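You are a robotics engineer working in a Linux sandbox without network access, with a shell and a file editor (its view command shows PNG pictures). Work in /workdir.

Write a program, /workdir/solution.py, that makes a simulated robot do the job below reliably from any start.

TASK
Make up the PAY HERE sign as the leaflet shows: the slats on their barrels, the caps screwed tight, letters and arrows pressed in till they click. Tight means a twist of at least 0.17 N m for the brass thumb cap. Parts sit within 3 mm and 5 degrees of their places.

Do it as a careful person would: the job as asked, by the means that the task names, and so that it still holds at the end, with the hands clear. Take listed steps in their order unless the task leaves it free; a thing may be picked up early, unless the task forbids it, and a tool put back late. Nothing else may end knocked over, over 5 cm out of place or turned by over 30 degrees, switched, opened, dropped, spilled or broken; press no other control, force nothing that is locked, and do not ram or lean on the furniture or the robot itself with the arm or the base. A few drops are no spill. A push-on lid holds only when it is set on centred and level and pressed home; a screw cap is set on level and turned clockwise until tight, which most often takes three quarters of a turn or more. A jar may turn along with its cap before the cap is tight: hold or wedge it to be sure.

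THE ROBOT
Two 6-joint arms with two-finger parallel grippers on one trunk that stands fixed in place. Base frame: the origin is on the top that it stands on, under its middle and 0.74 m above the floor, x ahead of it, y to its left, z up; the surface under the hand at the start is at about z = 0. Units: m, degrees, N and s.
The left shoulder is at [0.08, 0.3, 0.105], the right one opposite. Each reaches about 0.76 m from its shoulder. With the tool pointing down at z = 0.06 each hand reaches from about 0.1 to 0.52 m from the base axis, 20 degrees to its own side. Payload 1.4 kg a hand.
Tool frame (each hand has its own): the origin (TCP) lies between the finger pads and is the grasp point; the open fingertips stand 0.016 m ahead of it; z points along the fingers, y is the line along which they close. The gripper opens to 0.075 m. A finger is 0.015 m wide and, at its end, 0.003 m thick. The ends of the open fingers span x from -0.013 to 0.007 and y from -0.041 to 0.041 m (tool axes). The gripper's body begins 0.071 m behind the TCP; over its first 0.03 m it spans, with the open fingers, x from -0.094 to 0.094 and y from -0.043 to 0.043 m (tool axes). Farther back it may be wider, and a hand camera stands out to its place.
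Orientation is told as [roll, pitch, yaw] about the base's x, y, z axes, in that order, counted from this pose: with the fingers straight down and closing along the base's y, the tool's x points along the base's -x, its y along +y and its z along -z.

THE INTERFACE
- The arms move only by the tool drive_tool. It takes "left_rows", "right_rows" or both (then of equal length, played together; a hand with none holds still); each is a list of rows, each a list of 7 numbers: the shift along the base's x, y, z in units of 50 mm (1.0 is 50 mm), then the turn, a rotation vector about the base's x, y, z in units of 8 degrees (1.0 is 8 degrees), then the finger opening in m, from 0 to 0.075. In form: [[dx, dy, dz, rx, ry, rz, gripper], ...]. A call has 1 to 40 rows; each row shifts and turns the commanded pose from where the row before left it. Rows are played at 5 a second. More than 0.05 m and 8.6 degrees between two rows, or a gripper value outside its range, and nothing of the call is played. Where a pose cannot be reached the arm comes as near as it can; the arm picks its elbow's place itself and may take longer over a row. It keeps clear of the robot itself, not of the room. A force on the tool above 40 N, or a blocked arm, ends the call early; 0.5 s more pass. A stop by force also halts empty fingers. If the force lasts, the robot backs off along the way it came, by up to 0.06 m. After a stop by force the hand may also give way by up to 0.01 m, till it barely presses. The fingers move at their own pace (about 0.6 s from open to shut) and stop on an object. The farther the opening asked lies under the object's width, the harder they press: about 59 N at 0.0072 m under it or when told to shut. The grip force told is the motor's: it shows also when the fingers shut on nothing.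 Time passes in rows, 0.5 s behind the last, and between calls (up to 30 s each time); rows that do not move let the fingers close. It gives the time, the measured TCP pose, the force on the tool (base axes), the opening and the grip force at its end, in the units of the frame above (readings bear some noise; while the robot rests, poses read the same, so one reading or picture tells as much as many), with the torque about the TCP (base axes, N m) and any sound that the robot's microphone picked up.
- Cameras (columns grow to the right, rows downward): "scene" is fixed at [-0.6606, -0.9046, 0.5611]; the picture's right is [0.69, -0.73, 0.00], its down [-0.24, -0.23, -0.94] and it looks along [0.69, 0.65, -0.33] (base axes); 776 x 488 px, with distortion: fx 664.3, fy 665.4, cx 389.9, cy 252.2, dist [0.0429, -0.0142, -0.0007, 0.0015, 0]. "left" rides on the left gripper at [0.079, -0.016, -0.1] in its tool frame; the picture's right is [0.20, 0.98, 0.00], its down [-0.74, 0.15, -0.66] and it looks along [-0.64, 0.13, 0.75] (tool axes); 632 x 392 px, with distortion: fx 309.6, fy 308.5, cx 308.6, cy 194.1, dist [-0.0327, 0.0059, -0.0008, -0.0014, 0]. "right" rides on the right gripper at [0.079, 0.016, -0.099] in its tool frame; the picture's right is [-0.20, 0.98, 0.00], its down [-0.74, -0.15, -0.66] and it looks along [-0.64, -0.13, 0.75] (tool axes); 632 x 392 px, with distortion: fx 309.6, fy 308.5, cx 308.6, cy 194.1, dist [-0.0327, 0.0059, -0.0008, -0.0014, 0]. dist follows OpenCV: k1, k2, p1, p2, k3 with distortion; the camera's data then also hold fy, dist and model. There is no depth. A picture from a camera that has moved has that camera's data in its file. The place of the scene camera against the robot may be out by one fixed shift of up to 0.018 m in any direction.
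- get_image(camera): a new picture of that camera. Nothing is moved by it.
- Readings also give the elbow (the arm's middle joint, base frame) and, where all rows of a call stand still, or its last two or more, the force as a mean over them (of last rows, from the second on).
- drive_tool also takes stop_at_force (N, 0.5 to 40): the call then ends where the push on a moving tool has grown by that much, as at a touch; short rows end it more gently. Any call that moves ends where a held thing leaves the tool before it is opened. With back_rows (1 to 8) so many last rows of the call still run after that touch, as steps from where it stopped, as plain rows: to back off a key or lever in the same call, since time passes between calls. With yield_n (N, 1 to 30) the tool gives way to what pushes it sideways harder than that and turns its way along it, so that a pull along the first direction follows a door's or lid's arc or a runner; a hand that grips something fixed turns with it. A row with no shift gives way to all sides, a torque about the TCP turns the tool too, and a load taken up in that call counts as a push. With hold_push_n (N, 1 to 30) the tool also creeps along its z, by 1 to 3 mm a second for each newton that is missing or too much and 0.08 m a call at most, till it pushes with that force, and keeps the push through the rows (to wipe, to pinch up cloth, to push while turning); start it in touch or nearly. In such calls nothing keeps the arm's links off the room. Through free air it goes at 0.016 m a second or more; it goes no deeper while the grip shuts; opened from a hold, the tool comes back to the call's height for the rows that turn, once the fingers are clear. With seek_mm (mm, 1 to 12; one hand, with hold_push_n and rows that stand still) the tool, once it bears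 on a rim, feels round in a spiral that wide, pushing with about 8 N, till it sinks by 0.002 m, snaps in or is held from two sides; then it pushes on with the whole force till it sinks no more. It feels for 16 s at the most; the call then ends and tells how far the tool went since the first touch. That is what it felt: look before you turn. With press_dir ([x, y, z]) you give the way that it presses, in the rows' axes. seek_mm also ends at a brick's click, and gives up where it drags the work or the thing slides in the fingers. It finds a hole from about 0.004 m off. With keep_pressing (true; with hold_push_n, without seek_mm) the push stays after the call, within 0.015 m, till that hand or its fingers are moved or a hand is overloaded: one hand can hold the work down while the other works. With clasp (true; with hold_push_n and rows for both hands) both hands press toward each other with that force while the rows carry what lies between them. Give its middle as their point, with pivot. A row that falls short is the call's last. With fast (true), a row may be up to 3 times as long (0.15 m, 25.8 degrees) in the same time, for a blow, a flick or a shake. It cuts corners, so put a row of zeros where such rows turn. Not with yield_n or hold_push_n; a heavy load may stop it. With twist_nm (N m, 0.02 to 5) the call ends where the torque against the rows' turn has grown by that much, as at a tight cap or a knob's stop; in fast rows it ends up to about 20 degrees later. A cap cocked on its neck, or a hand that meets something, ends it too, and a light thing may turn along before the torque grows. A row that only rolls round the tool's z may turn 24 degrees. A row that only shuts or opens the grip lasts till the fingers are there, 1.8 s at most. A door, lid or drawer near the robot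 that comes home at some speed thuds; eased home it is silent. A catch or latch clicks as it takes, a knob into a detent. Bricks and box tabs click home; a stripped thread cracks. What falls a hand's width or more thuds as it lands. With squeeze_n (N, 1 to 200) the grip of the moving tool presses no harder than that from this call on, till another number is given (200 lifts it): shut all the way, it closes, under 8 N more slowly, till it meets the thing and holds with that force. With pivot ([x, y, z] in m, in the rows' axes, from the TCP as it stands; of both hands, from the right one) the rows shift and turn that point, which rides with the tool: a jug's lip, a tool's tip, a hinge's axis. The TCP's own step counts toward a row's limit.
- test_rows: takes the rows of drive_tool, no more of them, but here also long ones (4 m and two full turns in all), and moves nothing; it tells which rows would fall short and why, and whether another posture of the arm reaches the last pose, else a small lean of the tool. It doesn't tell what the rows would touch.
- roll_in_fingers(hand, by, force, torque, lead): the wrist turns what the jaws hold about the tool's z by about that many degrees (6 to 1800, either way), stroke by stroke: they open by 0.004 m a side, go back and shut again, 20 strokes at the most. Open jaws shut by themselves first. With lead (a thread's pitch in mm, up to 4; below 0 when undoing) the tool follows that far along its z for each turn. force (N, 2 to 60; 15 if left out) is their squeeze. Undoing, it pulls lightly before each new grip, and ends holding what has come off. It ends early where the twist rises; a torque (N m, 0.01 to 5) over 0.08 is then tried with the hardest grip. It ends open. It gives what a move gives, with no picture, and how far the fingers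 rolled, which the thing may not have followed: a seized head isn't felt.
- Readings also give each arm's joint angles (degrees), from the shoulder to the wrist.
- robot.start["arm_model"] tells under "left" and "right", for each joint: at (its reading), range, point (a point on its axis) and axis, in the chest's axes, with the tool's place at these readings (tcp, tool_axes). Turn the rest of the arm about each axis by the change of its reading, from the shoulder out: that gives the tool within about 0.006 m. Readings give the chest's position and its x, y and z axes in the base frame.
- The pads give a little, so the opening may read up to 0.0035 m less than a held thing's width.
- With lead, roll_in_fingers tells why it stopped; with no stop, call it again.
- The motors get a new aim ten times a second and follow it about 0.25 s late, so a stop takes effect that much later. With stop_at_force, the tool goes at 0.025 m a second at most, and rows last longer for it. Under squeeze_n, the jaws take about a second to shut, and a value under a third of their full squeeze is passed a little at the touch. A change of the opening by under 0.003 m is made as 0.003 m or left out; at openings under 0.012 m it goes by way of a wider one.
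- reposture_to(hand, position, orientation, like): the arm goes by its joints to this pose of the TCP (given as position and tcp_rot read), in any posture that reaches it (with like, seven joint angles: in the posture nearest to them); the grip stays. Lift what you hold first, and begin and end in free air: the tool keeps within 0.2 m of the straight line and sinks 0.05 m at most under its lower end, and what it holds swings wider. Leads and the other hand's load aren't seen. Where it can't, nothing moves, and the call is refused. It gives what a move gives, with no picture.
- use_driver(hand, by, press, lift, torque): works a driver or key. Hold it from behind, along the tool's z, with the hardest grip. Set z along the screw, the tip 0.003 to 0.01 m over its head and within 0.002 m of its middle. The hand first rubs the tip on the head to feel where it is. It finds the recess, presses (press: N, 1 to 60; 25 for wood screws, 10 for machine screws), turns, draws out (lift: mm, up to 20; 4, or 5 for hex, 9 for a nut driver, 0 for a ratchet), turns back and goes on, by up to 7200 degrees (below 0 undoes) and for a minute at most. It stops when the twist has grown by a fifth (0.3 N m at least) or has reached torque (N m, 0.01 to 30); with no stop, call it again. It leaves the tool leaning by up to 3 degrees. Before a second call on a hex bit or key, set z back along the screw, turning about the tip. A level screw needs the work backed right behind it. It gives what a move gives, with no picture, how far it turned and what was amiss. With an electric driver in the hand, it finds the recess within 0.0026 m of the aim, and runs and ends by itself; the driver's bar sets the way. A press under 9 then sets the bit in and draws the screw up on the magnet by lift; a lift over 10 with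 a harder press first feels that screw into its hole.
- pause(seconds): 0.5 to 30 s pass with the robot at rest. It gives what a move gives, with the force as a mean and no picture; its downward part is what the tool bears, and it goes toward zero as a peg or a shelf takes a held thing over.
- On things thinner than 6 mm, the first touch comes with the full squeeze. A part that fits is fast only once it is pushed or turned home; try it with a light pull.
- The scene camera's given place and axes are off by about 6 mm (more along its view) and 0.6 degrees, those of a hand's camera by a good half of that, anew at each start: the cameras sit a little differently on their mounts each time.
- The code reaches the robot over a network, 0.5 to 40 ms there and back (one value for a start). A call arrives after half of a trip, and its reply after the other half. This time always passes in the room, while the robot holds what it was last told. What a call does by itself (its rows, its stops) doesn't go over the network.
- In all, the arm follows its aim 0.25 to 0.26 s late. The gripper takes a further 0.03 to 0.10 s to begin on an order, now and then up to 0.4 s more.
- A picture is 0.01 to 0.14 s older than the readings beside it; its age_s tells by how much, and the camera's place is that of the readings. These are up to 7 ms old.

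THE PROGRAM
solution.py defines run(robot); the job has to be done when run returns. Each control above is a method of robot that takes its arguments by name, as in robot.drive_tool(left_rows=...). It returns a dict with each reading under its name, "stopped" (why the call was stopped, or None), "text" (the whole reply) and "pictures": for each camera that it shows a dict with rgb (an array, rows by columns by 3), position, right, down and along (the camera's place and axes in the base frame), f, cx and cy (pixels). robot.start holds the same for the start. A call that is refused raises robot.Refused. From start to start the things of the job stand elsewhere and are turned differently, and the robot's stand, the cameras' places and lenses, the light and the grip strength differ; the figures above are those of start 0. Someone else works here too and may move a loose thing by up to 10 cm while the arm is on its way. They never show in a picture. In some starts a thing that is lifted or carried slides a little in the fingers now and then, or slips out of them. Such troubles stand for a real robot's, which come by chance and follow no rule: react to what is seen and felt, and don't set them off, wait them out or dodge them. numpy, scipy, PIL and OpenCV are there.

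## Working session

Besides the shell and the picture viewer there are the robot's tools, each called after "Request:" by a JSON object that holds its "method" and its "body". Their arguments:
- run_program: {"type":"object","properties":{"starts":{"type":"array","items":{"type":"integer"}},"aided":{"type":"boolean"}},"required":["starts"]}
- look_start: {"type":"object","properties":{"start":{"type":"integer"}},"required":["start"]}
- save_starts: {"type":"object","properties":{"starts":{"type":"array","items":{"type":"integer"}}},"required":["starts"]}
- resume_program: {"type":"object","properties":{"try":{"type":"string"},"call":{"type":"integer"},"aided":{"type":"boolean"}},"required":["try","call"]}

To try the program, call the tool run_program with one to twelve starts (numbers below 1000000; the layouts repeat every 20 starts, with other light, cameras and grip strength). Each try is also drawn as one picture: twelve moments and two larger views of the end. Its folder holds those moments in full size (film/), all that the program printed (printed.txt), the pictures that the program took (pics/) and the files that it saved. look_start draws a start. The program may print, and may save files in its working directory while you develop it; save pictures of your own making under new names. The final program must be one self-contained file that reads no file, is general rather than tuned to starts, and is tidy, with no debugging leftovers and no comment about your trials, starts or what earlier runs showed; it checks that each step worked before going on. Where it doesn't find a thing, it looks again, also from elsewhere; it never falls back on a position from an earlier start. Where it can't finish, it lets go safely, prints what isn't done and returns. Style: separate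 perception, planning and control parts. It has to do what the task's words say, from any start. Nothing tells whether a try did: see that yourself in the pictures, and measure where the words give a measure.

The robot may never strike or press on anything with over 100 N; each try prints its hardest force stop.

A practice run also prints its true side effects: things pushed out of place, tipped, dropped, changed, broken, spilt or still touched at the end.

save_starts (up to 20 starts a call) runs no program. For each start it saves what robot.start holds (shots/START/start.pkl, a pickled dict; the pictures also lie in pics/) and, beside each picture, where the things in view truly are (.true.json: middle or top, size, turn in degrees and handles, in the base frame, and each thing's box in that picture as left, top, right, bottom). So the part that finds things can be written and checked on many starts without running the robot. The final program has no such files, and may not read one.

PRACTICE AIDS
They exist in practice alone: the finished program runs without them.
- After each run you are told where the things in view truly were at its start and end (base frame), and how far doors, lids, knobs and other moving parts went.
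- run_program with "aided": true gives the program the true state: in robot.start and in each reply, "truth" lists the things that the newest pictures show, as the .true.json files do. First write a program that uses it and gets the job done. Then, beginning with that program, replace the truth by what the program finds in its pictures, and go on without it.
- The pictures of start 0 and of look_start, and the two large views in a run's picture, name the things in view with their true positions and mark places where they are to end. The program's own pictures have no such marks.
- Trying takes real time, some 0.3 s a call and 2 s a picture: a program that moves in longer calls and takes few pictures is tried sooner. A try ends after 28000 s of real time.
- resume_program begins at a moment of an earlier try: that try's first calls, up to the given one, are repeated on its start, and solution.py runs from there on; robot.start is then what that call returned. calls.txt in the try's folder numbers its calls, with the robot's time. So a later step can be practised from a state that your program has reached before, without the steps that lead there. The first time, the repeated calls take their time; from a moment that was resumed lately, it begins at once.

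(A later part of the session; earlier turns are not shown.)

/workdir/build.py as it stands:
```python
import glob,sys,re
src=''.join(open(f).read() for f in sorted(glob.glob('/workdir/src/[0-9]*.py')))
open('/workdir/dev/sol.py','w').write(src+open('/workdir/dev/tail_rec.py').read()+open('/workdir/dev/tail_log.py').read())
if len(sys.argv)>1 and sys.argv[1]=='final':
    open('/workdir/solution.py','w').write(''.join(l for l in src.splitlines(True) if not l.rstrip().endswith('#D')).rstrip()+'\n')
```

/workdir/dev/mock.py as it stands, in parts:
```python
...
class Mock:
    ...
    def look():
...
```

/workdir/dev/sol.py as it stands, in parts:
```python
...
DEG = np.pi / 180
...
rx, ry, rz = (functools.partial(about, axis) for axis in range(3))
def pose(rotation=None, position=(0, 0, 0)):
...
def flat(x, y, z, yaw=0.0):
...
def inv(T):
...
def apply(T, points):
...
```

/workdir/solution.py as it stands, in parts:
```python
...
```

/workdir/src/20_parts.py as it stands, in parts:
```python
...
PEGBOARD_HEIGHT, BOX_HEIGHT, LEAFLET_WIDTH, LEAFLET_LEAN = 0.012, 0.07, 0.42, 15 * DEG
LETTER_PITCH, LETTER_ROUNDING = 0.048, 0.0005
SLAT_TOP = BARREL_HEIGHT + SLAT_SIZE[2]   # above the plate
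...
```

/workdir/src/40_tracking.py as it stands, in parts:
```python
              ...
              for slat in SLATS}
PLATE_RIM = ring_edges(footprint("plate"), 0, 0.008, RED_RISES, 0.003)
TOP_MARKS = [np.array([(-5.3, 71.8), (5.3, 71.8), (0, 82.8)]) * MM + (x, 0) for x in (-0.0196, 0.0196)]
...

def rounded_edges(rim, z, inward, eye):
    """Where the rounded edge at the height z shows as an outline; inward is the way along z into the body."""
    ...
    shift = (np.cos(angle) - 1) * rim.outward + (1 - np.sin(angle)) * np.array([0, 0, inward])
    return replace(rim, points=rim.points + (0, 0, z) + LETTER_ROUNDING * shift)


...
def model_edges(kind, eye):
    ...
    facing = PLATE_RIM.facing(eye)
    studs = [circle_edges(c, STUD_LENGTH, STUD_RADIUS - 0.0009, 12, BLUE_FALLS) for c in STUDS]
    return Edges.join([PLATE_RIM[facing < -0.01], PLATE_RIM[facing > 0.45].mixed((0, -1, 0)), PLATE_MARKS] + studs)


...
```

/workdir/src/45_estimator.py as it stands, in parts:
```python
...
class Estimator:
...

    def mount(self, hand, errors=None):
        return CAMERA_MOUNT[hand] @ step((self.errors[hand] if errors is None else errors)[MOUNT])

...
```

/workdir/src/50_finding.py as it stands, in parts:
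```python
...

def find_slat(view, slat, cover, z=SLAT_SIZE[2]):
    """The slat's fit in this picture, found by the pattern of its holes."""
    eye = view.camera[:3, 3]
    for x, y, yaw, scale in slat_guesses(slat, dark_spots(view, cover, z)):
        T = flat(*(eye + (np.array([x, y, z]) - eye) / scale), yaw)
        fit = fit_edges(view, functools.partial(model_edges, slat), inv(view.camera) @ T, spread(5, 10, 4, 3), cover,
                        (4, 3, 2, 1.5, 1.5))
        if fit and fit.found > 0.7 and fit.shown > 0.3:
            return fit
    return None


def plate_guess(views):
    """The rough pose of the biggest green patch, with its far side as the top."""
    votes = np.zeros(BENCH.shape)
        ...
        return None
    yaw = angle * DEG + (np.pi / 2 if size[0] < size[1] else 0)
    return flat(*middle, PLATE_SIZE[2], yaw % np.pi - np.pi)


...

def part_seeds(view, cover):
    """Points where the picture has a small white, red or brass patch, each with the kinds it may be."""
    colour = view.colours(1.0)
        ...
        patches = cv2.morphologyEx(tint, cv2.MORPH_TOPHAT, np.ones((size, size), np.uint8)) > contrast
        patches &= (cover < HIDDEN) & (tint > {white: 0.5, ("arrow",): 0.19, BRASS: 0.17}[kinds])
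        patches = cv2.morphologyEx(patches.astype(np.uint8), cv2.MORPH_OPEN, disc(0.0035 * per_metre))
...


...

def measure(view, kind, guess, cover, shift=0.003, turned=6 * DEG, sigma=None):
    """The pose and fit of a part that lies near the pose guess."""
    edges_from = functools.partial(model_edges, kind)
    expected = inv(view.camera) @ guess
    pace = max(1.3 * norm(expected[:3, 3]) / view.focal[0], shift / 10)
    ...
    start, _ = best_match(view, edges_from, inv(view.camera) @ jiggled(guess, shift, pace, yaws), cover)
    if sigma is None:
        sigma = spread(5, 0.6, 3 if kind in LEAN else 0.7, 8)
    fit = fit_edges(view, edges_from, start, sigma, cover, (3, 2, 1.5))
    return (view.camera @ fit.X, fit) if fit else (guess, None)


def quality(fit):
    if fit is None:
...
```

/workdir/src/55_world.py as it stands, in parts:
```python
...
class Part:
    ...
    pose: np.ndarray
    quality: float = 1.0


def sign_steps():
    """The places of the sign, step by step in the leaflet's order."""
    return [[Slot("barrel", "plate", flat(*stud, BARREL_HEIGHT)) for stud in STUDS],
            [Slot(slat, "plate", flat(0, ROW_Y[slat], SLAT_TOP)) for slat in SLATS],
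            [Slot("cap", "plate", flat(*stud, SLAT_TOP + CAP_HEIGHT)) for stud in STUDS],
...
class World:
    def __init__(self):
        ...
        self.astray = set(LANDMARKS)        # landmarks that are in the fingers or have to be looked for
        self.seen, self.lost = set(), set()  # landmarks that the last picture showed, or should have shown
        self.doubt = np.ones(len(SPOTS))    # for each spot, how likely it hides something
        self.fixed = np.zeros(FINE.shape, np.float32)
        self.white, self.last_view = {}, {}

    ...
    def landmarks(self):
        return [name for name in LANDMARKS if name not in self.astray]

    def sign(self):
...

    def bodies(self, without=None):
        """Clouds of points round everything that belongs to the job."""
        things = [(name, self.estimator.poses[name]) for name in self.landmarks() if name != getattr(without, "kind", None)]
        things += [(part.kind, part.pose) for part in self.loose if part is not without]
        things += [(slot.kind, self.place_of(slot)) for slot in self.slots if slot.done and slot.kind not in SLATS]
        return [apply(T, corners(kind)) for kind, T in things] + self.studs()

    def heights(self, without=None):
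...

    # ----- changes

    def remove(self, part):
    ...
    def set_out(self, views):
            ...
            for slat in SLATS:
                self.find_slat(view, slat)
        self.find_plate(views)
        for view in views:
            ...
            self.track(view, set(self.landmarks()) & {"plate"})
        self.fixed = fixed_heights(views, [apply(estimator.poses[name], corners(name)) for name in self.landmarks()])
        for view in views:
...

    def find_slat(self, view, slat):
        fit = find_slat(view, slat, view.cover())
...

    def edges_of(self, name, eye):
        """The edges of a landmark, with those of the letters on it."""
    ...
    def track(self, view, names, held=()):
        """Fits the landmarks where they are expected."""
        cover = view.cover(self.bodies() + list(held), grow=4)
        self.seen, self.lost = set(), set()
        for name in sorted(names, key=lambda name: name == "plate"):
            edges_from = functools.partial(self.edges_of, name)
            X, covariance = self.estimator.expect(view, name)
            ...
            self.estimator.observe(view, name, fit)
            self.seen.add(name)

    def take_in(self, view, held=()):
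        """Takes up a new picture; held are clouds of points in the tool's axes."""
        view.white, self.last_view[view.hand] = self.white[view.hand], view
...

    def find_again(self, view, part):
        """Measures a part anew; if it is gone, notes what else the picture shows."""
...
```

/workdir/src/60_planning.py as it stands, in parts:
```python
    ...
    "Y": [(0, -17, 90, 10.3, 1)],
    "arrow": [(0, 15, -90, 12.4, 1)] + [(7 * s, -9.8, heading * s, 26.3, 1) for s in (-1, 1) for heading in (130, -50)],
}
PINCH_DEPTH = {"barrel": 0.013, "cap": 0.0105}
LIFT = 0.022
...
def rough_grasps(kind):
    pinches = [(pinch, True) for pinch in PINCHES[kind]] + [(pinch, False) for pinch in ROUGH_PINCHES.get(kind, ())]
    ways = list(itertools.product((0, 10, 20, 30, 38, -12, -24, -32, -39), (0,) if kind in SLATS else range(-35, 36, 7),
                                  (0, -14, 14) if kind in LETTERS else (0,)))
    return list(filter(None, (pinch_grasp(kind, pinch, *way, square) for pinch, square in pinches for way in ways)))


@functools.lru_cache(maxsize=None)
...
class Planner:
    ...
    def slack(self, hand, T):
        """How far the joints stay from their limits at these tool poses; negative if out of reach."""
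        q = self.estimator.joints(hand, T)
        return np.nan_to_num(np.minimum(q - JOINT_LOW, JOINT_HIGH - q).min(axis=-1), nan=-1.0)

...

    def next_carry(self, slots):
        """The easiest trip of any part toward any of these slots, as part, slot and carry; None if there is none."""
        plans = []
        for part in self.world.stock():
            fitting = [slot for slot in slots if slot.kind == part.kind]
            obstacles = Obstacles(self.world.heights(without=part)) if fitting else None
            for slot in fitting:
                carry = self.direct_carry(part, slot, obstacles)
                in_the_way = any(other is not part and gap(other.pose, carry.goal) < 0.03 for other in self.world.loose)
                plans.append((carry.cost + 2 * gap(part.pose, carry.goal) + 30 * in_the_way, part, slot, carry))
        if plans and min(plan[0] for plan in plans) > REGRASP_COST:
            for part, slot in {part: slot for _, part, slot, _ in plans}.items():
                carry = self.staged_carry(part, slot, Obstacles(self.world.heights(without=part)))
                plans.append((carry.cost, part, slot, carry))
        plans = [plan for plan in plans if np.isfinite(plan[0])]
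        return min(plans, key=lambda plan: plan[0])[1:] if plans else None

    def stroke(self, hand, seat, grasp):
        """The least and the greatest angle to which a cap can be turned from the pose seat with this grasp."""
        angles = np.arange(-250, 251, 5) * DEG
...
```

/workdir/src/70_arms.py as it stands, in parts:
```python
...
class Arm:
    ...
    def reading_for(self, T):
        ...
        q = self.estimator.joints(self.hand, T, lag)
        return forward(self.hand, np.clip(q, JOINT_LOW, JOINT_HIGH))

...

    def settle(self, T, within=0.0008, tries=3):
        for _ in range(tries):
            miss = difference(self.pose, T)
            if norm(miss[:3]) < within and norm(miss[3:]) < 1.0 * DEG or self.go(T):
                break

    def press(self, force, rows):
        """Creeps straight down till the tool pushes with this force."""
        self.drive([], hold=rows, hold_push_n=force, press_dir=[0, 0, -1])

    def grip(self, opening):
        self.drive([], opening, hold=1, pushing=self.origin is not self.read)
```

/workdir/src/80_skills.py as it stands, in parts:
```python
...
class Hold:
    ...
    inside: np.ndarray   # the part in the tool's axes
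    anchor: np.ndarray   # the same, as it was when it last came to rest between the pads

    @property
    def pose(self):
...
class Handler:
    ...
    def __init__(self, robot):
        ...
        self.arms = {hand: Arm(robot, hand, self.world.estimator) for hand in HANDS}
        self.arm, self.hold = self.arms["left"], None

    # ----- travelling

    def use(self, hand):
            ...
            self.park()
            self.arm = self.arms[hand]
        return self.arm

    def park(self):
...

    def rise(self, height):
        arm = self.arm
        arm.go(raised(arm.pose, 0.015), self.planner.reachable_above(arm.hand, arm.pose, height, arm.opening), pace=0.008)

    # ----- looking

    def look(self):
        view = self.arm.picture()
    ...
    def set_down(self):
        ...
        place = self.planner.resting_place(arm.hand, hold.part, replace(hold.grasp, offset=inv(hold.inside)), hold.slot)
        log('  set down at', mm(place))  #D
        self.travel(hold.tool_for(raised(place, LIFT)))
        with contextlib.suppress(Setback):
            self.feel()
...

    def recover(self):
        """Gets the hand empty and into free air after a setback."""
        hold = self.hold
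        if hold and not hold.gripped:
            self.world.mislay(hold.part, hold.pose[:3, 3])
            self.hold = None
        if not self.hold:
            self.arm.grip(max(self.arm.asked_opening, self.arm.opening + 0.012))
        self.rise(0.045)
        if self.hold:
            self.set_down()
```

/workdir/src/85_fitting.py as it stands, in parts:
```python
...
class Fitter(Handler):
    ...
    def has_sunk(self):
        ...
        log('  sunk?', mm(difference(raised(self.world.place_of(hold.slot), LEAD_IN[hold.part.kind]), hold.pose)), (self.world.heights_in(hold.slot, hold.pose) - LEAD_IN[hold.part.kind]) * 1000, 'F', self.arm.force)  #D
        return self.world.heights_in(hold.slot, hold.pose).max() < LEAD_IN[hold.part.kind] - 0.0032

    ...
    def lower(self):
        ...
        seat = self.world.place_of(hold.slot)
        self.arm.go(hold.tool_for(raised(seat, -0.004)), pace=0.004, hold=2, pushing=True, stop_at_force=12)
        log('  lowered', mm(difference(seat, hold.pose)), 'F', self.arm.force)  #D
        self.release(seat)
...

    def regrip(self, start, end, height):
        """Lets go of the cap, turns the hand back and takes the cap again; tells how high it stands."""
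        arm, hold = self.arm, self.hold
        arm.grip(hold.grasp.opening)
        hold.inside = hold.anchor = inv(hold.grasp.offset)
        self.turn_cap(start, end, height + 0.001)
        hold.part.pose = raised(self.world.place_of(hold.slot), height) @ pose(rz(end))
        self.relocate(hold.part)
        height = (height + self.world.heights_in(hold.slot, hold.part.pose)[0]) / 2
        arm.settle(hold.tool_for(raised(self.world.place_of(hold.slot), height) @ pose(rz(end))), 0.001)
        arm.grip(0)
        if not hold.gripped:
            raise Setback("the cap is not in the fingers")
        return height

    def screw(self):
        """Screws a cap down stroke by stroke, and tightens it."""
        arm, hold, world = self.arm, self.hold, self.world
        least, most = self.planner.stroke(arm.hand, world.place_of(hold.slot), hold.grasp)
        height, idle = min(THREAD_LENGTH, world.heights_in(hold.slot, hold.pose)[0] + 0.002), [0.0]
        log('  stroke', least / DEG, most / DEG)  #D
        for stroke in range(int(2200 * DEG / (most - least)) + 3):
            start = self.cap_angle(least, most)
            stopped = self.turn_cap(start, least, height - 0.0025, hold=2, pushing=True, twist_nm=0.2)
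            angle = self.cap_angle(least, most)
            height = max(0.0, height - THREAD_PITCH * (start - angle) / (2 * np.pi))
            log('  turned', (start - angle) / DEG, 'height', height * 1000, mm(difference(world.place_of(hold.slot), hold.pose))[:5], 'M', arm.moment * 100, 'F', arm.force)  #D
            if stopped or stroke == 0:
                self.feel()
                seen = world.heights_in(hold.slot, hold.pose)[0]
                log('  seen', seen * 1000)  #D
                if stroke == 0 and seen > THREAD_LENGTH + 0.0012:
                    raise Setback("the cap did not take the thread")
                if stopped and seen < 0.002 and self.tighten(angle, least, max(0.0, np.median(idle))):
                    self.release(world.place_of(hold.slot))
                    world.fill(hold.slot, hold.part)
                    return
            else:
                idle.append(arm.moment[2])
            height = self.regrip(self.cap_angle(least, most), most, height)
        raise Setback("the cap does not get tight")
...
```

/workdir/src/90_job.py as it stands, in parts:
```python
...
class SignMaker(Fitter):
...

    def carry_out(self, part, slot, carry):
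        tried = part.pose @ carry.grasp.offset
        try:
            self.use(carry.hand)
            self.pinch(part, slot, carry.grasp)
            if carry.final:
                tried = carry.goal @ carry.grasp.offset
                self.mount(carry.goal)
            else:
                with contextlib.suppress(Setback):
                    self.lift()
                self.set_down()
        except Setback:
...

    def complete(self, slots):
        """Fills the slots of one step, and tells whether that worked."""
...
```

```bash
cd /workdir && cp -r src tmp/src_012 && python3 - <<'E'
import re
def sub(f,a,b,n=1):
    s=open(f).read(); assert s.count(a)>=1,(f,a); assert n!=1 or s.count(a)==1,(f,a,s.count(a)); open(f,'w').write(s.replace(a,b))
f='src/20_parts.py'
sub(f,"LETTER_PITCH, LETTER_ROUNDING = 0.048, 0.0005","LETTER_PITCH, LETTER_ROUNDING, PLATE_ROUNDING = 0.048, 0.0005, 0.002")
f='src/40_tracking.py'
sub(f,'PLATE_RIM = ring_edges(footprint("plate"), 0, 0.008, RED_RISES, 0.003)','PLATE_RIM = ring_edges(footprint("plate"), 0, 0.006, RED_RISES, 0.004)')
sub(f,"def rounded_edges(rim, z, inward, eye):","def rounded_edges(rim, z, inward, eye, radius=LETTER_ROUNDING):")
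sub(f,"(0, 0, z) + LETTER_ROUNDING * shift","(0, 0, z) + radius * shift")
sub(f,'''    studs = [circle_edges(c, STUD_LENGTH, STUD_RADIUS - 0.0009, 12, BLUE_FALLS) for c in STUDS]
    return Edges.join([PLATE_RIM[facing < -0.01], PLATE_RIM[facing > 0.45].mixed((0, -1, 0)), PLATE_MARKS] + studs)
''','''    top, foot = (rounded_edges(PLATE_RIM, z, inward, eye, PLATE_ROUNDING) for z, inward in ((0, -1), (-HEIGHT[kind], 1)))
    studs = [circle_edges(stud, STUD_LENGTH, STUD_RADIUS - 0.0009, 12, BLUE_FALLS)
             for stud in STUDS if norm(eye - (*stud, STUD_LENGTH)) < 0.22]
    return Edges.join([top[facing < -0.01], foot[facing > 0.05], PLATE_RIM[facing > 0.45].mixed((0, -1, 0)), PLATE_MARKS]
                      + studs)
''')
f='src/45_estimator.py'
sub(f,'''    def mount(self, hand, errors=None):''','''    def limits(self, hand):
        """The least and the greatest joint readings; a joint that reads too little meets its stop sooner."""
        offsets = self.errors[hand][OFFSETS]
        return np.maximum(JOINT_LOW, JOINT_LOW + 1 * DEG - offsets), np.minimum(JOINT_HIGH, JOINT_HIGH - 1 * DEG - offsets)

    def mount(self, hand, errors=None):''')
f='src/50_finding.py'
sub(f,'''def find_slat(view, slat, cover, z=SLAT_SIZE[2]):
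    """The slat's fit in this picture, found by the pattern of its holes."""
    eye = view.camera[:3, 3]
    for x, y, yaw, scale in slat_guesses(slat, dark_spots(view, cover, z)):
        T = flat(*(eye + (np.array([x, y, z]) - eye) / scale), yaw)
        fit = fit_edges(view, functools.partial(model_edges, slat), inv(view.camera) @ T, spread(5, 10, 4, 3), cover,
                        (4, 3, 2, 1.5, 1.5))
        if fit and fit.found > 0.7 and fit.shown > 0.3:
            return fit
    return None
''','''def find_slat(view, slat, heights):
    """The slat's fit in this picture, found by the pattern of its holes at about one of these heights."""
    eye, cover = view.camera[:3, 3], view.cover()
    for z in heights:
        for x, y, yaw, scale in slat_guesses(slat, dark_spots(view, cover, z)):
            T = flat(*(eye + (np.array([x, y, z]) - eye) / scale), yaw)
            fit = fit_edges(view, functools.partial(model_edges, slat), inv(view.camera) @ T, spread(5, 10, 4, 3), cover,
                            (4, 3, 2, 1.5, 1.5))
            if fit and fit.found > 0.7 and fit.shown > 0.3:
                return fit
    return None
''')
sub(f,'''    """The rough pose of the biggest green patch, with its far side as the top."""''','''    """The rough pose of the biggest green patch; its far side is the top, unless the marks show on the near one."""''')
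sub(f,'''    yaw = angle * DEG + (np.pi / 2 if size[0] < size[1] else 0)
    return flat(*middle, PLATE_SIZE[2], yaw % np.pi - np.pi)
''','''    yaw = (angle * DEG + (np.pi / 2 if size[0] < size[1] else 0)) % np.pi
    near, far = (flat(*middle, PLATE_SIZE[2], yaw - turned) for turned in (0, np.pi))
    marks = [sum(best_match(view, lambda eye: PLATE_MARKS, inv(view.camera) @ jiggled(T, 0.008, 0.001), view.cover())[1] ** 3
                 for view in views) for T in (near, far)]
    return near if marks[0] > 1.5 * marks[1] else far
''')
sub(f,'''def measure(view, kind, guess, cover, shift=0.003, turned=6 * DEG, sigma=None):
    """The pose and fit of a part that lies near the pose guess."""
    edges_from = functools.partial(model_edges, kind)
''','''def measure(view, kind, guess, cover, shift=0.003, turned=6 * DEG):
    """The pose and fit of a part that lies near the pose guess."""
    on_slat = kind in BRASS and guess[2, 3] > PLATE_SIZE[2] + SLAT_TOP   # brass mirrors the wood
    edges_from = functools.partial(outline_edges if on_slat else model_edges, kind)
''')
sub(f,'''    if sigma is None:
        sigma = spread(5, 0.6, 3 if kind in LEAN else 0.7, 8)
    fit = fit_edges(view, edges_from, start, sigma, cover, (3, 2, 1.5))
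''','''    fit = fit_edges(view, edges_from, start, spread(5, 0.6, 3 if kind in LEAN else 0.7, 8), cover, (3, 2, 1.5))
''')
sub(f,'''def quality(fit):''','''def shows_brass(view, T, cover):
    """Whether the picture has nothing but brass round the point T; None if it does not show that point well."""
    points = apply(T, at_height(np.vstack([(0, 0), circle(0.0015, 6), circle(0.003, 10)]), 0))
    inside = apply(inv(view.camera), points)
    if not np.all(view.shows(cover, inside) & steep(view, points) & (norm(inside) < 0.35)):
        return None
    tints = np.sort(part_tint(view.sample(view.colours(0.6), view.project(inside)), "cap"))
    log('    stud tint', tints[:3] * 100, norm(inside[0]))  #D
    return bool(tints[1] > 0.15)


def quality(fit):''')

f='src/55_world.py'
sub(f,'''        return [name for name in LANDMARKS if name not in self.astray]
''','''        """The landmarks whose places are known; the plate counts even while it has to be looked at again."""
        return [name for name in self.estimator.poses if name == "plate" or name not in self.astray]
''')
sub(f,'''    def bodies(self, without=None):
        """Clouds of points round everything that belongs to the job."""
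        things = [(name, self.estimator.poses[name]) for name in self.landmarks() if name != getattr(without, "kind", None)]
        things += [(part.kind, part.pose) for part in self.loose if part is not without]
        things += [(slot.kind, self.place_of(slot)) for slot in self.slots if slot.done and slot.kind not in SLATS]
        return [apply(T, corners(kind)) for kind, T in things] + self.studs()
''','''    def fitted(self):
        """The small parts that are fast in their slots."""
        return [Part(slot.kind, self.place_of(slot)) for slot in self.slots if slot.done and slot.kind not in SLATS]

    def bodies(self, without=None):
        """Clouds of points round everything that belongs to the job."""
        things = [Part(name, self.estimator.poses[name]) for name in self.landmarks() if not without or name != without.kind]
        return [part.body for part in things + self.loose + self.fitted() if part is not without] + self.studs()
''')
sub(f,'''    quality: float = 1.0

''','''    quality: float = 1.0

    @property
    def body(self):
        return apply(self.pose, corners(self.kind))

''')
sub(f,'''    # ----- changes
''','''    def slot_under(self, part):
        """The open slot that this part has gone into, if any."""
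        return next((slot for slot in self.slots if slot.kind == part.kind and not slot.done
                     and slot.carrier in self.sign() and self.sits_in(slot, part.pose)), None)

    # ----- changes
''')
sub(f,'''                self.find_slat(view, slat)
        self.find_plate(views)''','''                self.find_slat(view, slat, on_table=True)
        self.find_plate(views)''')
sub(f,'''[apply(estimator.poses[name], corners(name)) for name in self.landmarks()])''','''[Part(name, estimator.poses[name]).body for name in self.landmarks()])''')
s=open(f).read()
a=s.index('    def find_slat(self, view, slat):'); b=s.index('    def edges_of(')
s=s[:a]+'''    def find_slat(self, view, slat, on_table=False):
        fit = find_slat(view, slat, SLAT_SIZE[2] + np.arange(1 if on_table else 3) * 0.025)
        if fit is None:
            return False
        if slat in self.astray or self.estimator.surprise(view, slat, fit) > 80:
            T = view.camera @ fit.X
            if on_table or T[2, 3] < SLAT_SIZE[2] + 0.004 and tilt_of(T) < 2 * DEG:
                self.estimator.put(slat, flat(*T[:2, 3], SLAT_SIZE[2], yaw_of(T)), spread(50, 0.1, 0.03, 10))
            else:
                self.estimator.put(slat, T, spread(50, 20, 10, 10))
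            self.astray.discard(slat)
        self.estimator.observe(view, slat, fit)
        return True

    def find_plate(self, views):
        """Finds the plate anew: by a slat on it in the last picture, or while it is bare by its colour in all."""
        mounted = [slot for slot in self.slots if slot.kind in self.sign()]
        guess = None if mounted else plate_guess(views)
        for slot in mounted:
            if fit := find_slat(views[-1], slot.kind, [PLATE_SIZE[2] + SLAT_TOP]):
                guess = views[-1].camera @ fit.X @ inv(slot.offset)
        if guess is None:
            return
        self.estimator.put("plate", flat(*guess[:2, 3], PLATE_SIZE[2], yaw_of(guess)), spread(0, 0.1, 0.03, 0))
        for slot in mounted:
            self.estimator.put(slot.kind, self.place_of(slot), spread(0.7, 0.3, 0.1, 0.3))
        self.estimator.loosen(self.sign(), spread(5, 0, 0, 1.5))
        self.astray.discard("plate")

'''+s[b:]
open(f,'w').write(s)
sub(f,'''        cover = view.cover(self.bodies() + list(held), grow=4)
        self.seen, self.lost = set(), set()
        for name in sorted(names, key=lambda name: name == "plate"):
''','''        self.seen, self.lost = set(), set()
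        for name in sorted(names, key=lambda name: name == "plate"):
            cover = view.cover(self.bodies(without=Part(name, None)) + list(held), grow=4)
''')
sub(f,'''            self.seen.add(name)
''','''            self.seen.add(name)
        if self.seen & set(self.sign()):
            self.astray.discard("plate")
''')
s=open(f).read()
a=s.index('    def find_again(self, view, part):')
s=s[:a]+'''    def capped(self, view, slot):
        """Whether there is a cap on this slot's stud; None if the picture does not tell."""
        if not self.seen & set(self.sign()):
            return None
        return shows_brass(view, raised(self.place_of(slot), LEAD_IN["cap"] - CAP_HEIGHT), view.cover(grow=5))

    def find_again(self, view, part):
        """Measures a part anew; if it is gone, notes what else the picture shows."""
        if part.kind in SLATS:
            found = part.kind in self.seen or self.find_slat(view, part.kind)
            T = self.estimator.poses[part.kind]
        elif part.kind == "cap" and (slot := self.slot_under(part)):
            found = self.capped(view, slot) is not False
            T = raised(self.place_of(slot), self.heights_in(slot, part.pose)[0])
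        else:
            T, fit = measure(view, part.kind, part.pose, view.cover(self.bodies(without=part)), 0.005)
            found = fit is not None and fit.found > 0.6
            log('    measured', part.kind, fit and (round(fit.found, 2), round(fit.shown, 2), round(fit.strain)), mm(difference(part.pose, T)))  #D
            fit and log_fit(view, part.kind, fit.X)  #D
        if not found:
            self.mislay(part, part.pose[:3, 3])
            self.spot_parts(view)
            return False
        stayed = gap(T, part.pose) < 0.012
        part.pose = T @ pose(rz(yaw_of(part.pose) - yaw_of(T))) if part.kind in BRASS else T
        return stayed

    def guesses(self, view, point, kinds):
        """The kinds and poses of the parts that may show as the patch at this point."""
        pixel = view.pixels(point)
        if kinds == BRASS:
            for kind in kinds:
                x, y, _ = view.ground(pixel, self.floor(*point[:2])[0] + 0.6 * HEIGHT[kind])[0]
                yield kind, self.rests(kind, x, y, 0.0)[0]
            return
        z = self.rests("E", *point[:2], 0)[-1][2, 3]
        for kind, x, y, yaw in letter_guesses(view, view.ground(pixel, z)[0], kinds, z):
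            for T in self.rests(kind, x, y, yaw):
                yield kind, pose(T[:3, :3], view.ground(view.pixels(np.array([x, y, z])), T[2, 3])[0])

    def identify(self, view, point, kinds, cover):
        """The part that explains the patch at this point best, be it low on the bench or up on a slat of the sign."""
        high = view.ground(view.pixels(point), PLATE_SIZE[2] + SLAT_TOP + 0.012)[0]
        points = [point] + [high] * bool(self.floor(*high[:2])[0] > SLAT_TOP)
        best = Part(None, None, 0.0)
        for kind, guess in itertools.chain(*(self.guesses(view, point, kinds) for point in points)):
            T, fit = measure(view, kind, guess, cover, 0.006 if kind in BRASS else 0.003)
            if quality(fit) > best.quality:
                best = Part(kind, T, quality(fit))
        return best

    def spot_caps(self, view):
        """Adds the caps that have come to sit on studs, and returns all that do."""
        on_studs = {self.slot_under(part): part for part in self.loose if part.kind == "cap"}
        on_studs.pop(None, None)
        for slot in self.slots:
            if (slot.kind == "cap" and not slot.done and slot not in on_studs and len(self.sign()) == len(LANDMARKS)
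                    and self.capped(view, slot)):
                on_studs[slot] = Part("cap", raised(self.place_of(slot), THREAD_LENGTH))
                self.add(on_studs[slot])
        return list(on_studs.values())

    def spot_parts(self, view):
        """Adds the loose parts that this picture shows."""
        self.doubt *= 1 - 0.85 * clearness(view, view.camera, view.cover(grow=15))
        cover, placed = view.cover(self.studs()), self.fitted() + self.spot_caps(view)
        for point, kinds in part_seeds(view, view.cover([part.body for part in placed]) < 0):
            known = [part for part in self.loose if norm(part.pose[:2, 3] - point[:2]) < 0.022 and part.kind in kinds]
            if FINE.value(self.fixed, point) > 0.03 or any(part.quality > 0.96 for part in known):
                continue
            part = self.identify(view, point, kinds, cover)
            if part.quality < 0.66 or any(norm((other.pose - part.pose)[:3, 3]) < 0.02 for other in placed):
                continue
            rivals = [other for other in self.loose if gap(other.pose, part.pose) < 0.018 and other not in placed]
            if all(part.quality > other.quality for other in rivals):
                self.loose = [other for other in self.loose if other not in rivals] + [part]


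'''
open(f,'w').write(s)
f='src/50_finding.py'
sub(f,'''def part_seeds(view, cover):
    """Points where the picture has a small white, red or brass patch, each with the kinds it may be."""''','''def part_seeds(view, mask):
    """Points where the picture has a small white, red or brass patch within the mask, each with the kinds it may be."""''')
sub(f,"patches &= (cover < HIDDEN) & (tint","patches &= mask & (tint")
E
python3 build.py && cd dev && python3 -c "import sol"
```

```text
(no output)
```

```bash
cd /workdir && cat > dev/ed.py <<'E'
def sub(f,a,b,n=1):
    f='/workdir/src/'+f if not f.startswith('/') else f
    s=open(f).read(); assert s.count(a)>=1,(f,a); assert n!=1 or s.count(a)==1,(f,a,s.count(a)); open(f,'w').write(s.replace(a,b))
def between(f,a,b,new):
    f='/workdir/src/'+f; s=open(f).read(); i=s.index(a); j=s.index(b,i) if b else len(s); open(f,'w').write(s[:i]+new+s[j:])
E
cd dev && python3 - <<'E'
from ed import *
f='55_world.py'
between(f,'    def spot_caps(','    def spot_parts(','''    def spot_caps(self, view):
        """Adds the caps that have come to sit on the studs of the sign, and returns all that do."""
        slots = [slot for slot in self.slots if slot.kind == "cap" and not slot.done and set(SLATS) < set(self.sign())]
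        for slot in slots:
            if slot not in map(self.slot_under, self.loose) and self.capped(view, slot):
                self.add(Part("cap", raised(self.place_of(slot), THREAD_LENGTH)))
        return [part for part in self.loose if slots and self.slot_under(part) in slots]

''')
f='60_planning.py'
sub(f,'''        q = self.estimator.joints(hand, T)
        return np.nan_to_num(np.minimum(q - JOINT_LOW, JOINT_HIGH - q).min(axis=-1), nan=-1.0)''','''        q, (low, high) = self.estimator.joints(hand, T), self.estimator.limits(hand)
        return np.nan_to_num(np.minimum(q - low, high - q).min(axis=-1), nan=-1.0)''')
sub(f,'''for s in (-1, 1) for heading in (130, -50)],
''','''for s in (-1, 1) for heading in (130, -50)],
    **{slat: [(x, 0, heading, 56, abs(x) / 12) for x in (-50, -25, 25, 50) for heading in (0, 180)] for slat in SLATS},
''')
sub(f,'''    ways = list(itertools.product((0, 10, 20, 30, 38, -12, -24, -32, -39), (0,) if kind in SLATS else range(-35, 36, 7),
                                  (0, -14, 14) if kind in LETTERS else (0,)))
    return list(filter(None, (pinch_grasp(kind, pinch, *way, square) for pinch, square in pinches for way in ways)))
''','''    ways = list(itertools.product((0, 10, 20, 30, 38, -12, -24, -32, -39), (0,) if kind in SLATS else range(-35, 36, 7),
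                                  (0, -14, 14) if kind in LETTERS else (0,)))
    wide = list(filter(None, (pinch_grasp(kind, pinch, *way, square) for pinch, square in pinches for way in ways)))
    return wide + [replace(grasp, opening=round(grasp.width + 0.006, 3), cost=grasp.cost + 3) for grasp in wide if grasp.square]
''')
between(f,'    def next_carry(','    def stroke(','''    def next_carry(self, slots):
        """The easiest trip of any part toward any of these slots, as part, slot and carry; None if there is none."""
        world, plans = self.world, []
        begun = {world.slot_under(part): part for part in world.stock() if world.slot_under(part) in slots}
        for part in world.stock():
            fitting = [slot for slot in slots if slot.kind == part.kind and (begun.get(slot) is part or not begun)]
            obstacles = Obstacles(world.heights(without=part)) if fitting else None
            for slot in fitting:
                carry = self.direct_carry(part, slot, obstacles)
                in_the_way = any(other is not part and gap(other.pose, carry.goal) < 0.03 for other in world.loose)
                plans.append((carry.cost + 2 * gap(part.pose, carry.goal) + 30 * in_the_way, part, slot, carry))
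        if plans and not begun and min(plan[0] for plan in plans) > REGRASP_COST:
            for part, slot in {part: slot for _, part, slot, _ in plans}.items():
                carry = self.staged_carry(part, slot, Obstacles(world.heights(without=part)))
                plans.append((carry.cost, part, slot, carry))
        plans = [plan for plan in plans if np.isfinite(plan[0])]
        return min(plans, key=lambda plan: plan[0])[1:] if plans else None

''')
f='70_arms.py'
sub(f,"np.clip(q, JOINT_LOW, JOINT_HIGH))","np.clip(q, *self.estimator.limits(self.hand)))")
between(f,'    def settle(','    def press(','''    def settle(self, T, within=0.0008, tries=3):
        """Makes up for what the last move fell short of the pose T, unless something holds the tool back."""
        for _ in range(tries):
            before = self.pose
            miss = difference(before, T)
            if norm(miss[:3]) < within and norm(miss[3:]) < 1.0 * DEG or self.go(T):
                break
            if norm(miss[:3]) > 0.003 and norm((self.pose - before)[:3, 3]) < 0.25 * norm(miss[:3]):
                self.origin = moved(self.read, 2 * (T - self.pose)[:3, 3])
                raise Setback("something is in the way")

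''')
f='80_skills.py'
sub(f,'''    anchor: np.ndarray   # the same, as it was when it last came to rest between the pads
''','''    anchor: np.ndarray   # the same, as it was when it last came to rest between the pads
    threaded: bool = False
''')
sub(f,'''        self.arm, self.hold = self.arms["left"], None
''','''        self.arm, self.hold = self.arms["left"], None
        self.attempt = None   # the tool pose that is being tried
''')
between(f,'    def rise(','    # ----- looking','''    def rise(self, height):
        """Draws the hand straight up at first, as far as the arm allows, and then clear."""
        arm = self.arm
        straight = [raised(arm.pose, z) for z in (0.005, 0.01, 0.015) if self.planner.slack(arm.hand, raised(arm.pose, z)) > 0]
        arm.go(*straight[-1:], self.planner.reachable_above(arm.hand, arm.pose, height, arm.opening), pace=0.008)

''')
sub(f,'''        arm = self.arm
        self.travel(self.planner.reachable_above(arm.hand, part.pose @ grasp.offset, 0.05, grasp.opening), grasp.opening)
''','''        arm, self.attempt = self.arm, part.pose @ grasp.offset
        self.travel(self.planner.reachable_above(arm.hand, self.attempt, 0.05, grasp.opening), grasp.opening)
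''')
sub(f,'''        log('  set down at', mm(place))  #D
''','''        log('  set down at', mm(place))  #D
        self.attempt = hold.tool_for(place)
''')
between(f,'    def recover(',None,'''    def recover(self):
        """Gets the hand empty and into free air after a setback."""
        hold = self.hold
        if self.attempt is not None and (not hold or hold.gripped):
            self.planner.failures.append((self.arm.hand, self.attempt))
        self.attempt = None
        if hold and not hold.gripped:
            self.world.mislay(hold.part, hold.pose[:3, 3])
            self.hold = None
        elif hold and hold.threaded:
            return self.release(hold.part.pose)
        if not self.hold:
            self.arm.grip(max(self.arm.asked_opening, self.arm.opening + 0.012))
        self.rise(0.045)
        if self.hold:
            self.set_down()


''')
f='85_fitting.py'
sub(f,'''        return self.world.heights_in(hold.slot, hold.pose).max() < LEAD_IN[hold.part.kind] - 0.0032''','''        depth = 0.002 if hold.part.kind == "cap" else 0.0032
        return self.world.heights_in(hold.slot, hold.pose).max() < LEAD_IN[hold.part.kind] - depth''')
sub(f,'''pace=0.004, hold=2, pushing=True, stop_at_force=12)
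''','''pace=0.004, hold=2, pushing=True)
        if hold.part.kind in SLATS or self.world.heights_in(hold.slot, hold.pose).max() > 0.002:
            self.arm.press(12, rows=8)
''')
between(f,'    def regrip(',None,'''    def regrip(self, start, end, height):
        """Lets go of the cap, turns the hand back and takes the cap again."""
        arm, hold = self.arm, self.hold
        arm.grip(hold.grasp.opening)
        hold.inside = hold.anchor = inv(hold.grasp.offset)
        self.turn_cap(start, end, height + 0.001)
        self.look()
        arm.settle(hold.tool_for(raised(self.world.place_of(hold.slot), height) @ pose(rz(end))), 0.001)
        arm.grip(0)
        if not hold.gripped:
            raise Setback("the cap is not in the fingers")

    def screw(self):
        """Screws a cap down stroke by stroke, and tightens it. Its height is kept by counting the turns."""
        arm, hold, world = self.arm, self.hold, self.world
        least, most = self.planner.stroke(arm.hand, world.place_of(hold.slot), hold.grasp)
        height, idle = world.heights_in(hold.slot, hold.part.pose)[0] if hold.threaded else THREAD_LENGTH, [0.0]
        log('  stroke', least / DEG, most / DEG)  #D
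        for _ in range(int(2200 * DEG / (most - least)) + 3):
            start = self.cap_angle(least, most)
            stopped = self.turn_cap(start, least, height - 0.0025, hold=2, pushing=True, twist_nm=0.2)
            angle = self.cap_angle(least, most)
            height = max(0.0, height - THREAD_PITCH * (start - angle) / (2 * np.pi))
            log('  turned', (start - angle) / DEG, 'height', height * 1000, mm(difference(world.place_of(hold.slot), hold.pose))[:5], 'M', arm.moment * 100, 'F', arm.force)  #D
            if not hold.threaded and world.heights_in(hold.slot, hold.pose)[0] > THREAD_LENGTH + 0.0015:
                self.turn_cap(angle, most, LEAD_IN["cap"], pushing=True)
                raise Setback("the cap did not take the thread")
            hold.threaded, hold.part.pose = True, raised(world.place_of(hold.slot), height)
            if not stopped:
                idle.append(arm.moment[2])
            elif height < THREAD_LENGTH / 2 and self.tighten(angle, least, max(0.0, np.median(idle))):
                self.release(world.place_of(hold.slot))
                return world.fill(hold.slot, hold.part)
            self.regrip(self.cap_angle(least, most), most, height)
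        raise Setback("the cap does not get tight")

    def mount(self, seat):
        """Fits the part in the fingers, so that it ends in the pose seat."""
        hold, world = self.hold, self.world
        begun = world.slot_under(hold.part) is hold.slot
        if begun and hold.part.kind in BRASS + ("H",):
            seat = seat @ pose(rz(yaw_of(inv(seat) @ hold.pose)))
        hold.slot.offset = hold.slot.offset @ pose(rz(yaw_of(inv(world.place_of(hold.slot)) @ seat)))
        hold.threaded = begun and hold.part.kind == "cap"
        self.attempt, self.arm.clicked = hold.tool_for(seat), False
        if not begun:
            self.lift()
            self.engage()
        world.estimator.loosen(world.sign(), spread(0.7, 0, 0, 0.2))
        {"cap": self.screw, **dict.fromkeys(LETTERS, self.press_home)}.get(hold.part.kind, self.lower)()


''')
f='90_job.py'
between(f,'    def carry_out(','    def complete(','''    def carry_out(self, part, slot, carry):
        self.use(carry.hand)
        self.pinch(part, slot, carry.grasp)
        if carry.final:
            self.mount(carry.goal)
        else:
            with contextlib.suppress(Setback):
                self.lift()
            self.set_down()
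        self.attempt = None

''')
E
cat mock.py
```

```text
"""ideal robot, stubbed perception: catches slips in the control code and shows routes"""
from util import *
import pickle,time,sol
class Mock:
    def __init__(s,start):
        s.start=start; s._count=0; s.r={k:v for k,v in start.items() if k!='pictures'}; s.T={}; s.t=0; s.turned=0
        for h in HANDS:
            a,b,c=np.array(start[h+'_tcp_rot'])*DEG; s.T[h]=pose(rz(c)@ry(b)@rx(a)@DOWN,start[h+'_position'])
    def drive_tool(s,**k):
        s._count+=1; h='left' if 'left_rows' in k else 'right'; rows=k[h+'_rows']; assert 1<=len(rows)<=40; s.t+=0.2*len(rows)+0.5
        for r in (rows[:2] if 'twist_nm' in k and s.turned>=5 else rows):
            assert norm(np.array(r[:3]))<=1.001 and norm(np.array(r[3:6]))<=1.07 and 0<=r[6]<=0.075
            s.T[h]=pose(turn(np.array(r[3:6])*8*DEG)@s.T[h][:3,:3],s.T[h][:3,3]+np.array(r[:3])*.05)
        r=dict(s.r,stopped=None,text='',t=s.t)
        r[h+'_position']=s.T[h][:3,3]; r[h+'_tcp_rot']=Rotation.from_matrix(s.T[h][:3,:3]@DOWN).as_euler('xyz',degrees=True); r[h+'_width']=max(rows[-1][6],s.width)
        r[h+'_moment']=[0,0,0.4 if s.turned>=6 else 0]
        s.r=dict(r)
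        if 'hold_push_n' in k: r['heard']='snap'
        if 'twist_nm' in k:
            s.turned+=1
            if s.turned>=6: r['stopped']='torque'
        return r
for n in eval(sys.argv[1]):
    run=f'{"007" if n<10 else "011"}_start{n}'; V=load_views(run); t0=time.time()
    R=Mock(next(records(run))[2]); R.width=0; sol._LOG.update(file=open(f'../tmp/mock{n}.txt','w'),robot=R); M=SignMaker(R)
    w=pickle.load(open(f'../tmp/w{n}.pkl','rb')); M.world=w; M.planner=Planner(w)
    for a in M.arms.values(): a.estimator=w.estimator; a.swing(mirrored(a.hand,PARKED))
    M.survey=lambda:None; sol.checkpoint=lambda *a:None
    def look():
        v=w.last_view[M.arm.hand]; v.camera=M.arm.pose@v.mount; R.t+=1.4; return v
    M.look=look; w.find_again=lambda v,p:True; sol.in_fingers=lambda v,k,a,b,f:(a,False)
    def spot(v): w.doubt*=1-0.85*clearness(v,v.camera,v.cover(grow=15))
    w.spot_parts=spot
    pinch=M.pinch
    def p2(part,slot,g): R.width=g.width; R.turned=0; pinch(part,slot,g)
    M.pinch=p2
    route=M.planner.route
    def r2(hand,a,b,opening,load=()):
        way=route(hand,a,b,opening,load); ob=Obstacles(w.heights()); pts=np.vstack([gripper_points(hand,round(opening,2)),*load]); Q=[a]+way
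        q=np.vstack([np.linspace(x,y,40) for x,y in zip(Q,Q[1:])]); room=ob.room(apply(w.estimator.tool(hand,q,0),pts),ob.TIGHT); br=body_room(hand,q,opening,load)
        if room.min()<0.002 or br.min()<min(0.002,br[0],br[-1])-0.001:
            print('  route',n,hand,f'room {room.min()*1000:.0f} at {room.argmin()}/{len(q)} body {br.min()*1000:.0f} at {br.argmin()}',[np.round(x/DEG).astype(int).tolist() for x in Q])
        return way
    M.planner.route=r2
    try: M.make_sign(); M.withdraw()
    except Exception: import traceback; print(traceback.format_exc()[-300:])
    L=open(f'../tmp/mock{n}.txt').read().splitlines()
    print(n,f'cpu {time.time()-t0:.0f}s sim {R.t:.0f}s calls {R._count}','undone',[s.kind for s in w.slots if not s.done],'plans',sum('PLAN' in l for l in L),'search',sum('SEARCH' in l for l in L),[l for l in L if 'SETBACK' in l][:4],flush=True)
```

```bash
cd /workdir && python3 build.py && cp dev/sol.py solution.py && wc -l src/*.py && ls dev tmp | head -100
```

```text
   150 src/10_geometry.py
    89 src/20_parts.py
    79 src/30_arm.py
   351 src/40_tracking.py
   129 src/45_estimator.py
   336 src/50_finding.py
   336 src/55_world.py
   317 src/60_planning.py
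   121 src/70_arms.py
   186 src/80_skills.py
   164 src/85_fitting.py
    77 src/90_job.py
  2335 total
dev:
__pycache__
b2.py
b3.py
ba.py
batch.py
ed.py
exp1.py
exp2.py
exp3.py
exp4.py
exp_survey.py
fingerfit.py
kin.py
lg.sh
mock.py
modelfit.py
moves.py
ortho.py
rec.py
sfm.py
show.py
showc.py
sm.py
sol.py
t1.py
t10.py
t11.py
t12.py
t13.py
t14.py
t15.py
t16.py
t17.py
t18.py
t19.py
t2.py
t3.py
t4.py
t5.py
t6.py
t7.py
t8.py
t9.py
tail_log.py
tail_rec.py
tr.py
util.py

tmp:
005_start12.ba
005_start12.sfm
005_start3.ba
005_start3.sfm
005_start8.ba
005_start8.sfm
005_start9.ba
005_start9.sfm
a.png
b.png
cams0.pkl
cams1.pkl
cams2.pkl
cams3.pkl
cams4.pkl
cams5.pkl
cams6.pkl
cams7.pkl
cams8.pkl
cams9.pkl
feel_009_start1.pkl
feel_009_start3.pkl
feel_009_start5.pkl
feel_009_start7.pkl
m1.txt
mock0.txt
mock1.txt
mock10.txt
mock11.txt
mock12.txt
mock13.txt
mock14.txt
mock15.txt
mock16.txt
mock17.txt
mock18.txt
mock19.txt
mock2.txt
mock3.txt
mock4.txt
mock5.txt
mock6.txt
mock7.txt
mock8.txt
mock9.txt
moves.pkl
o1
o2
obs0.pkl
obs1.pkl
```

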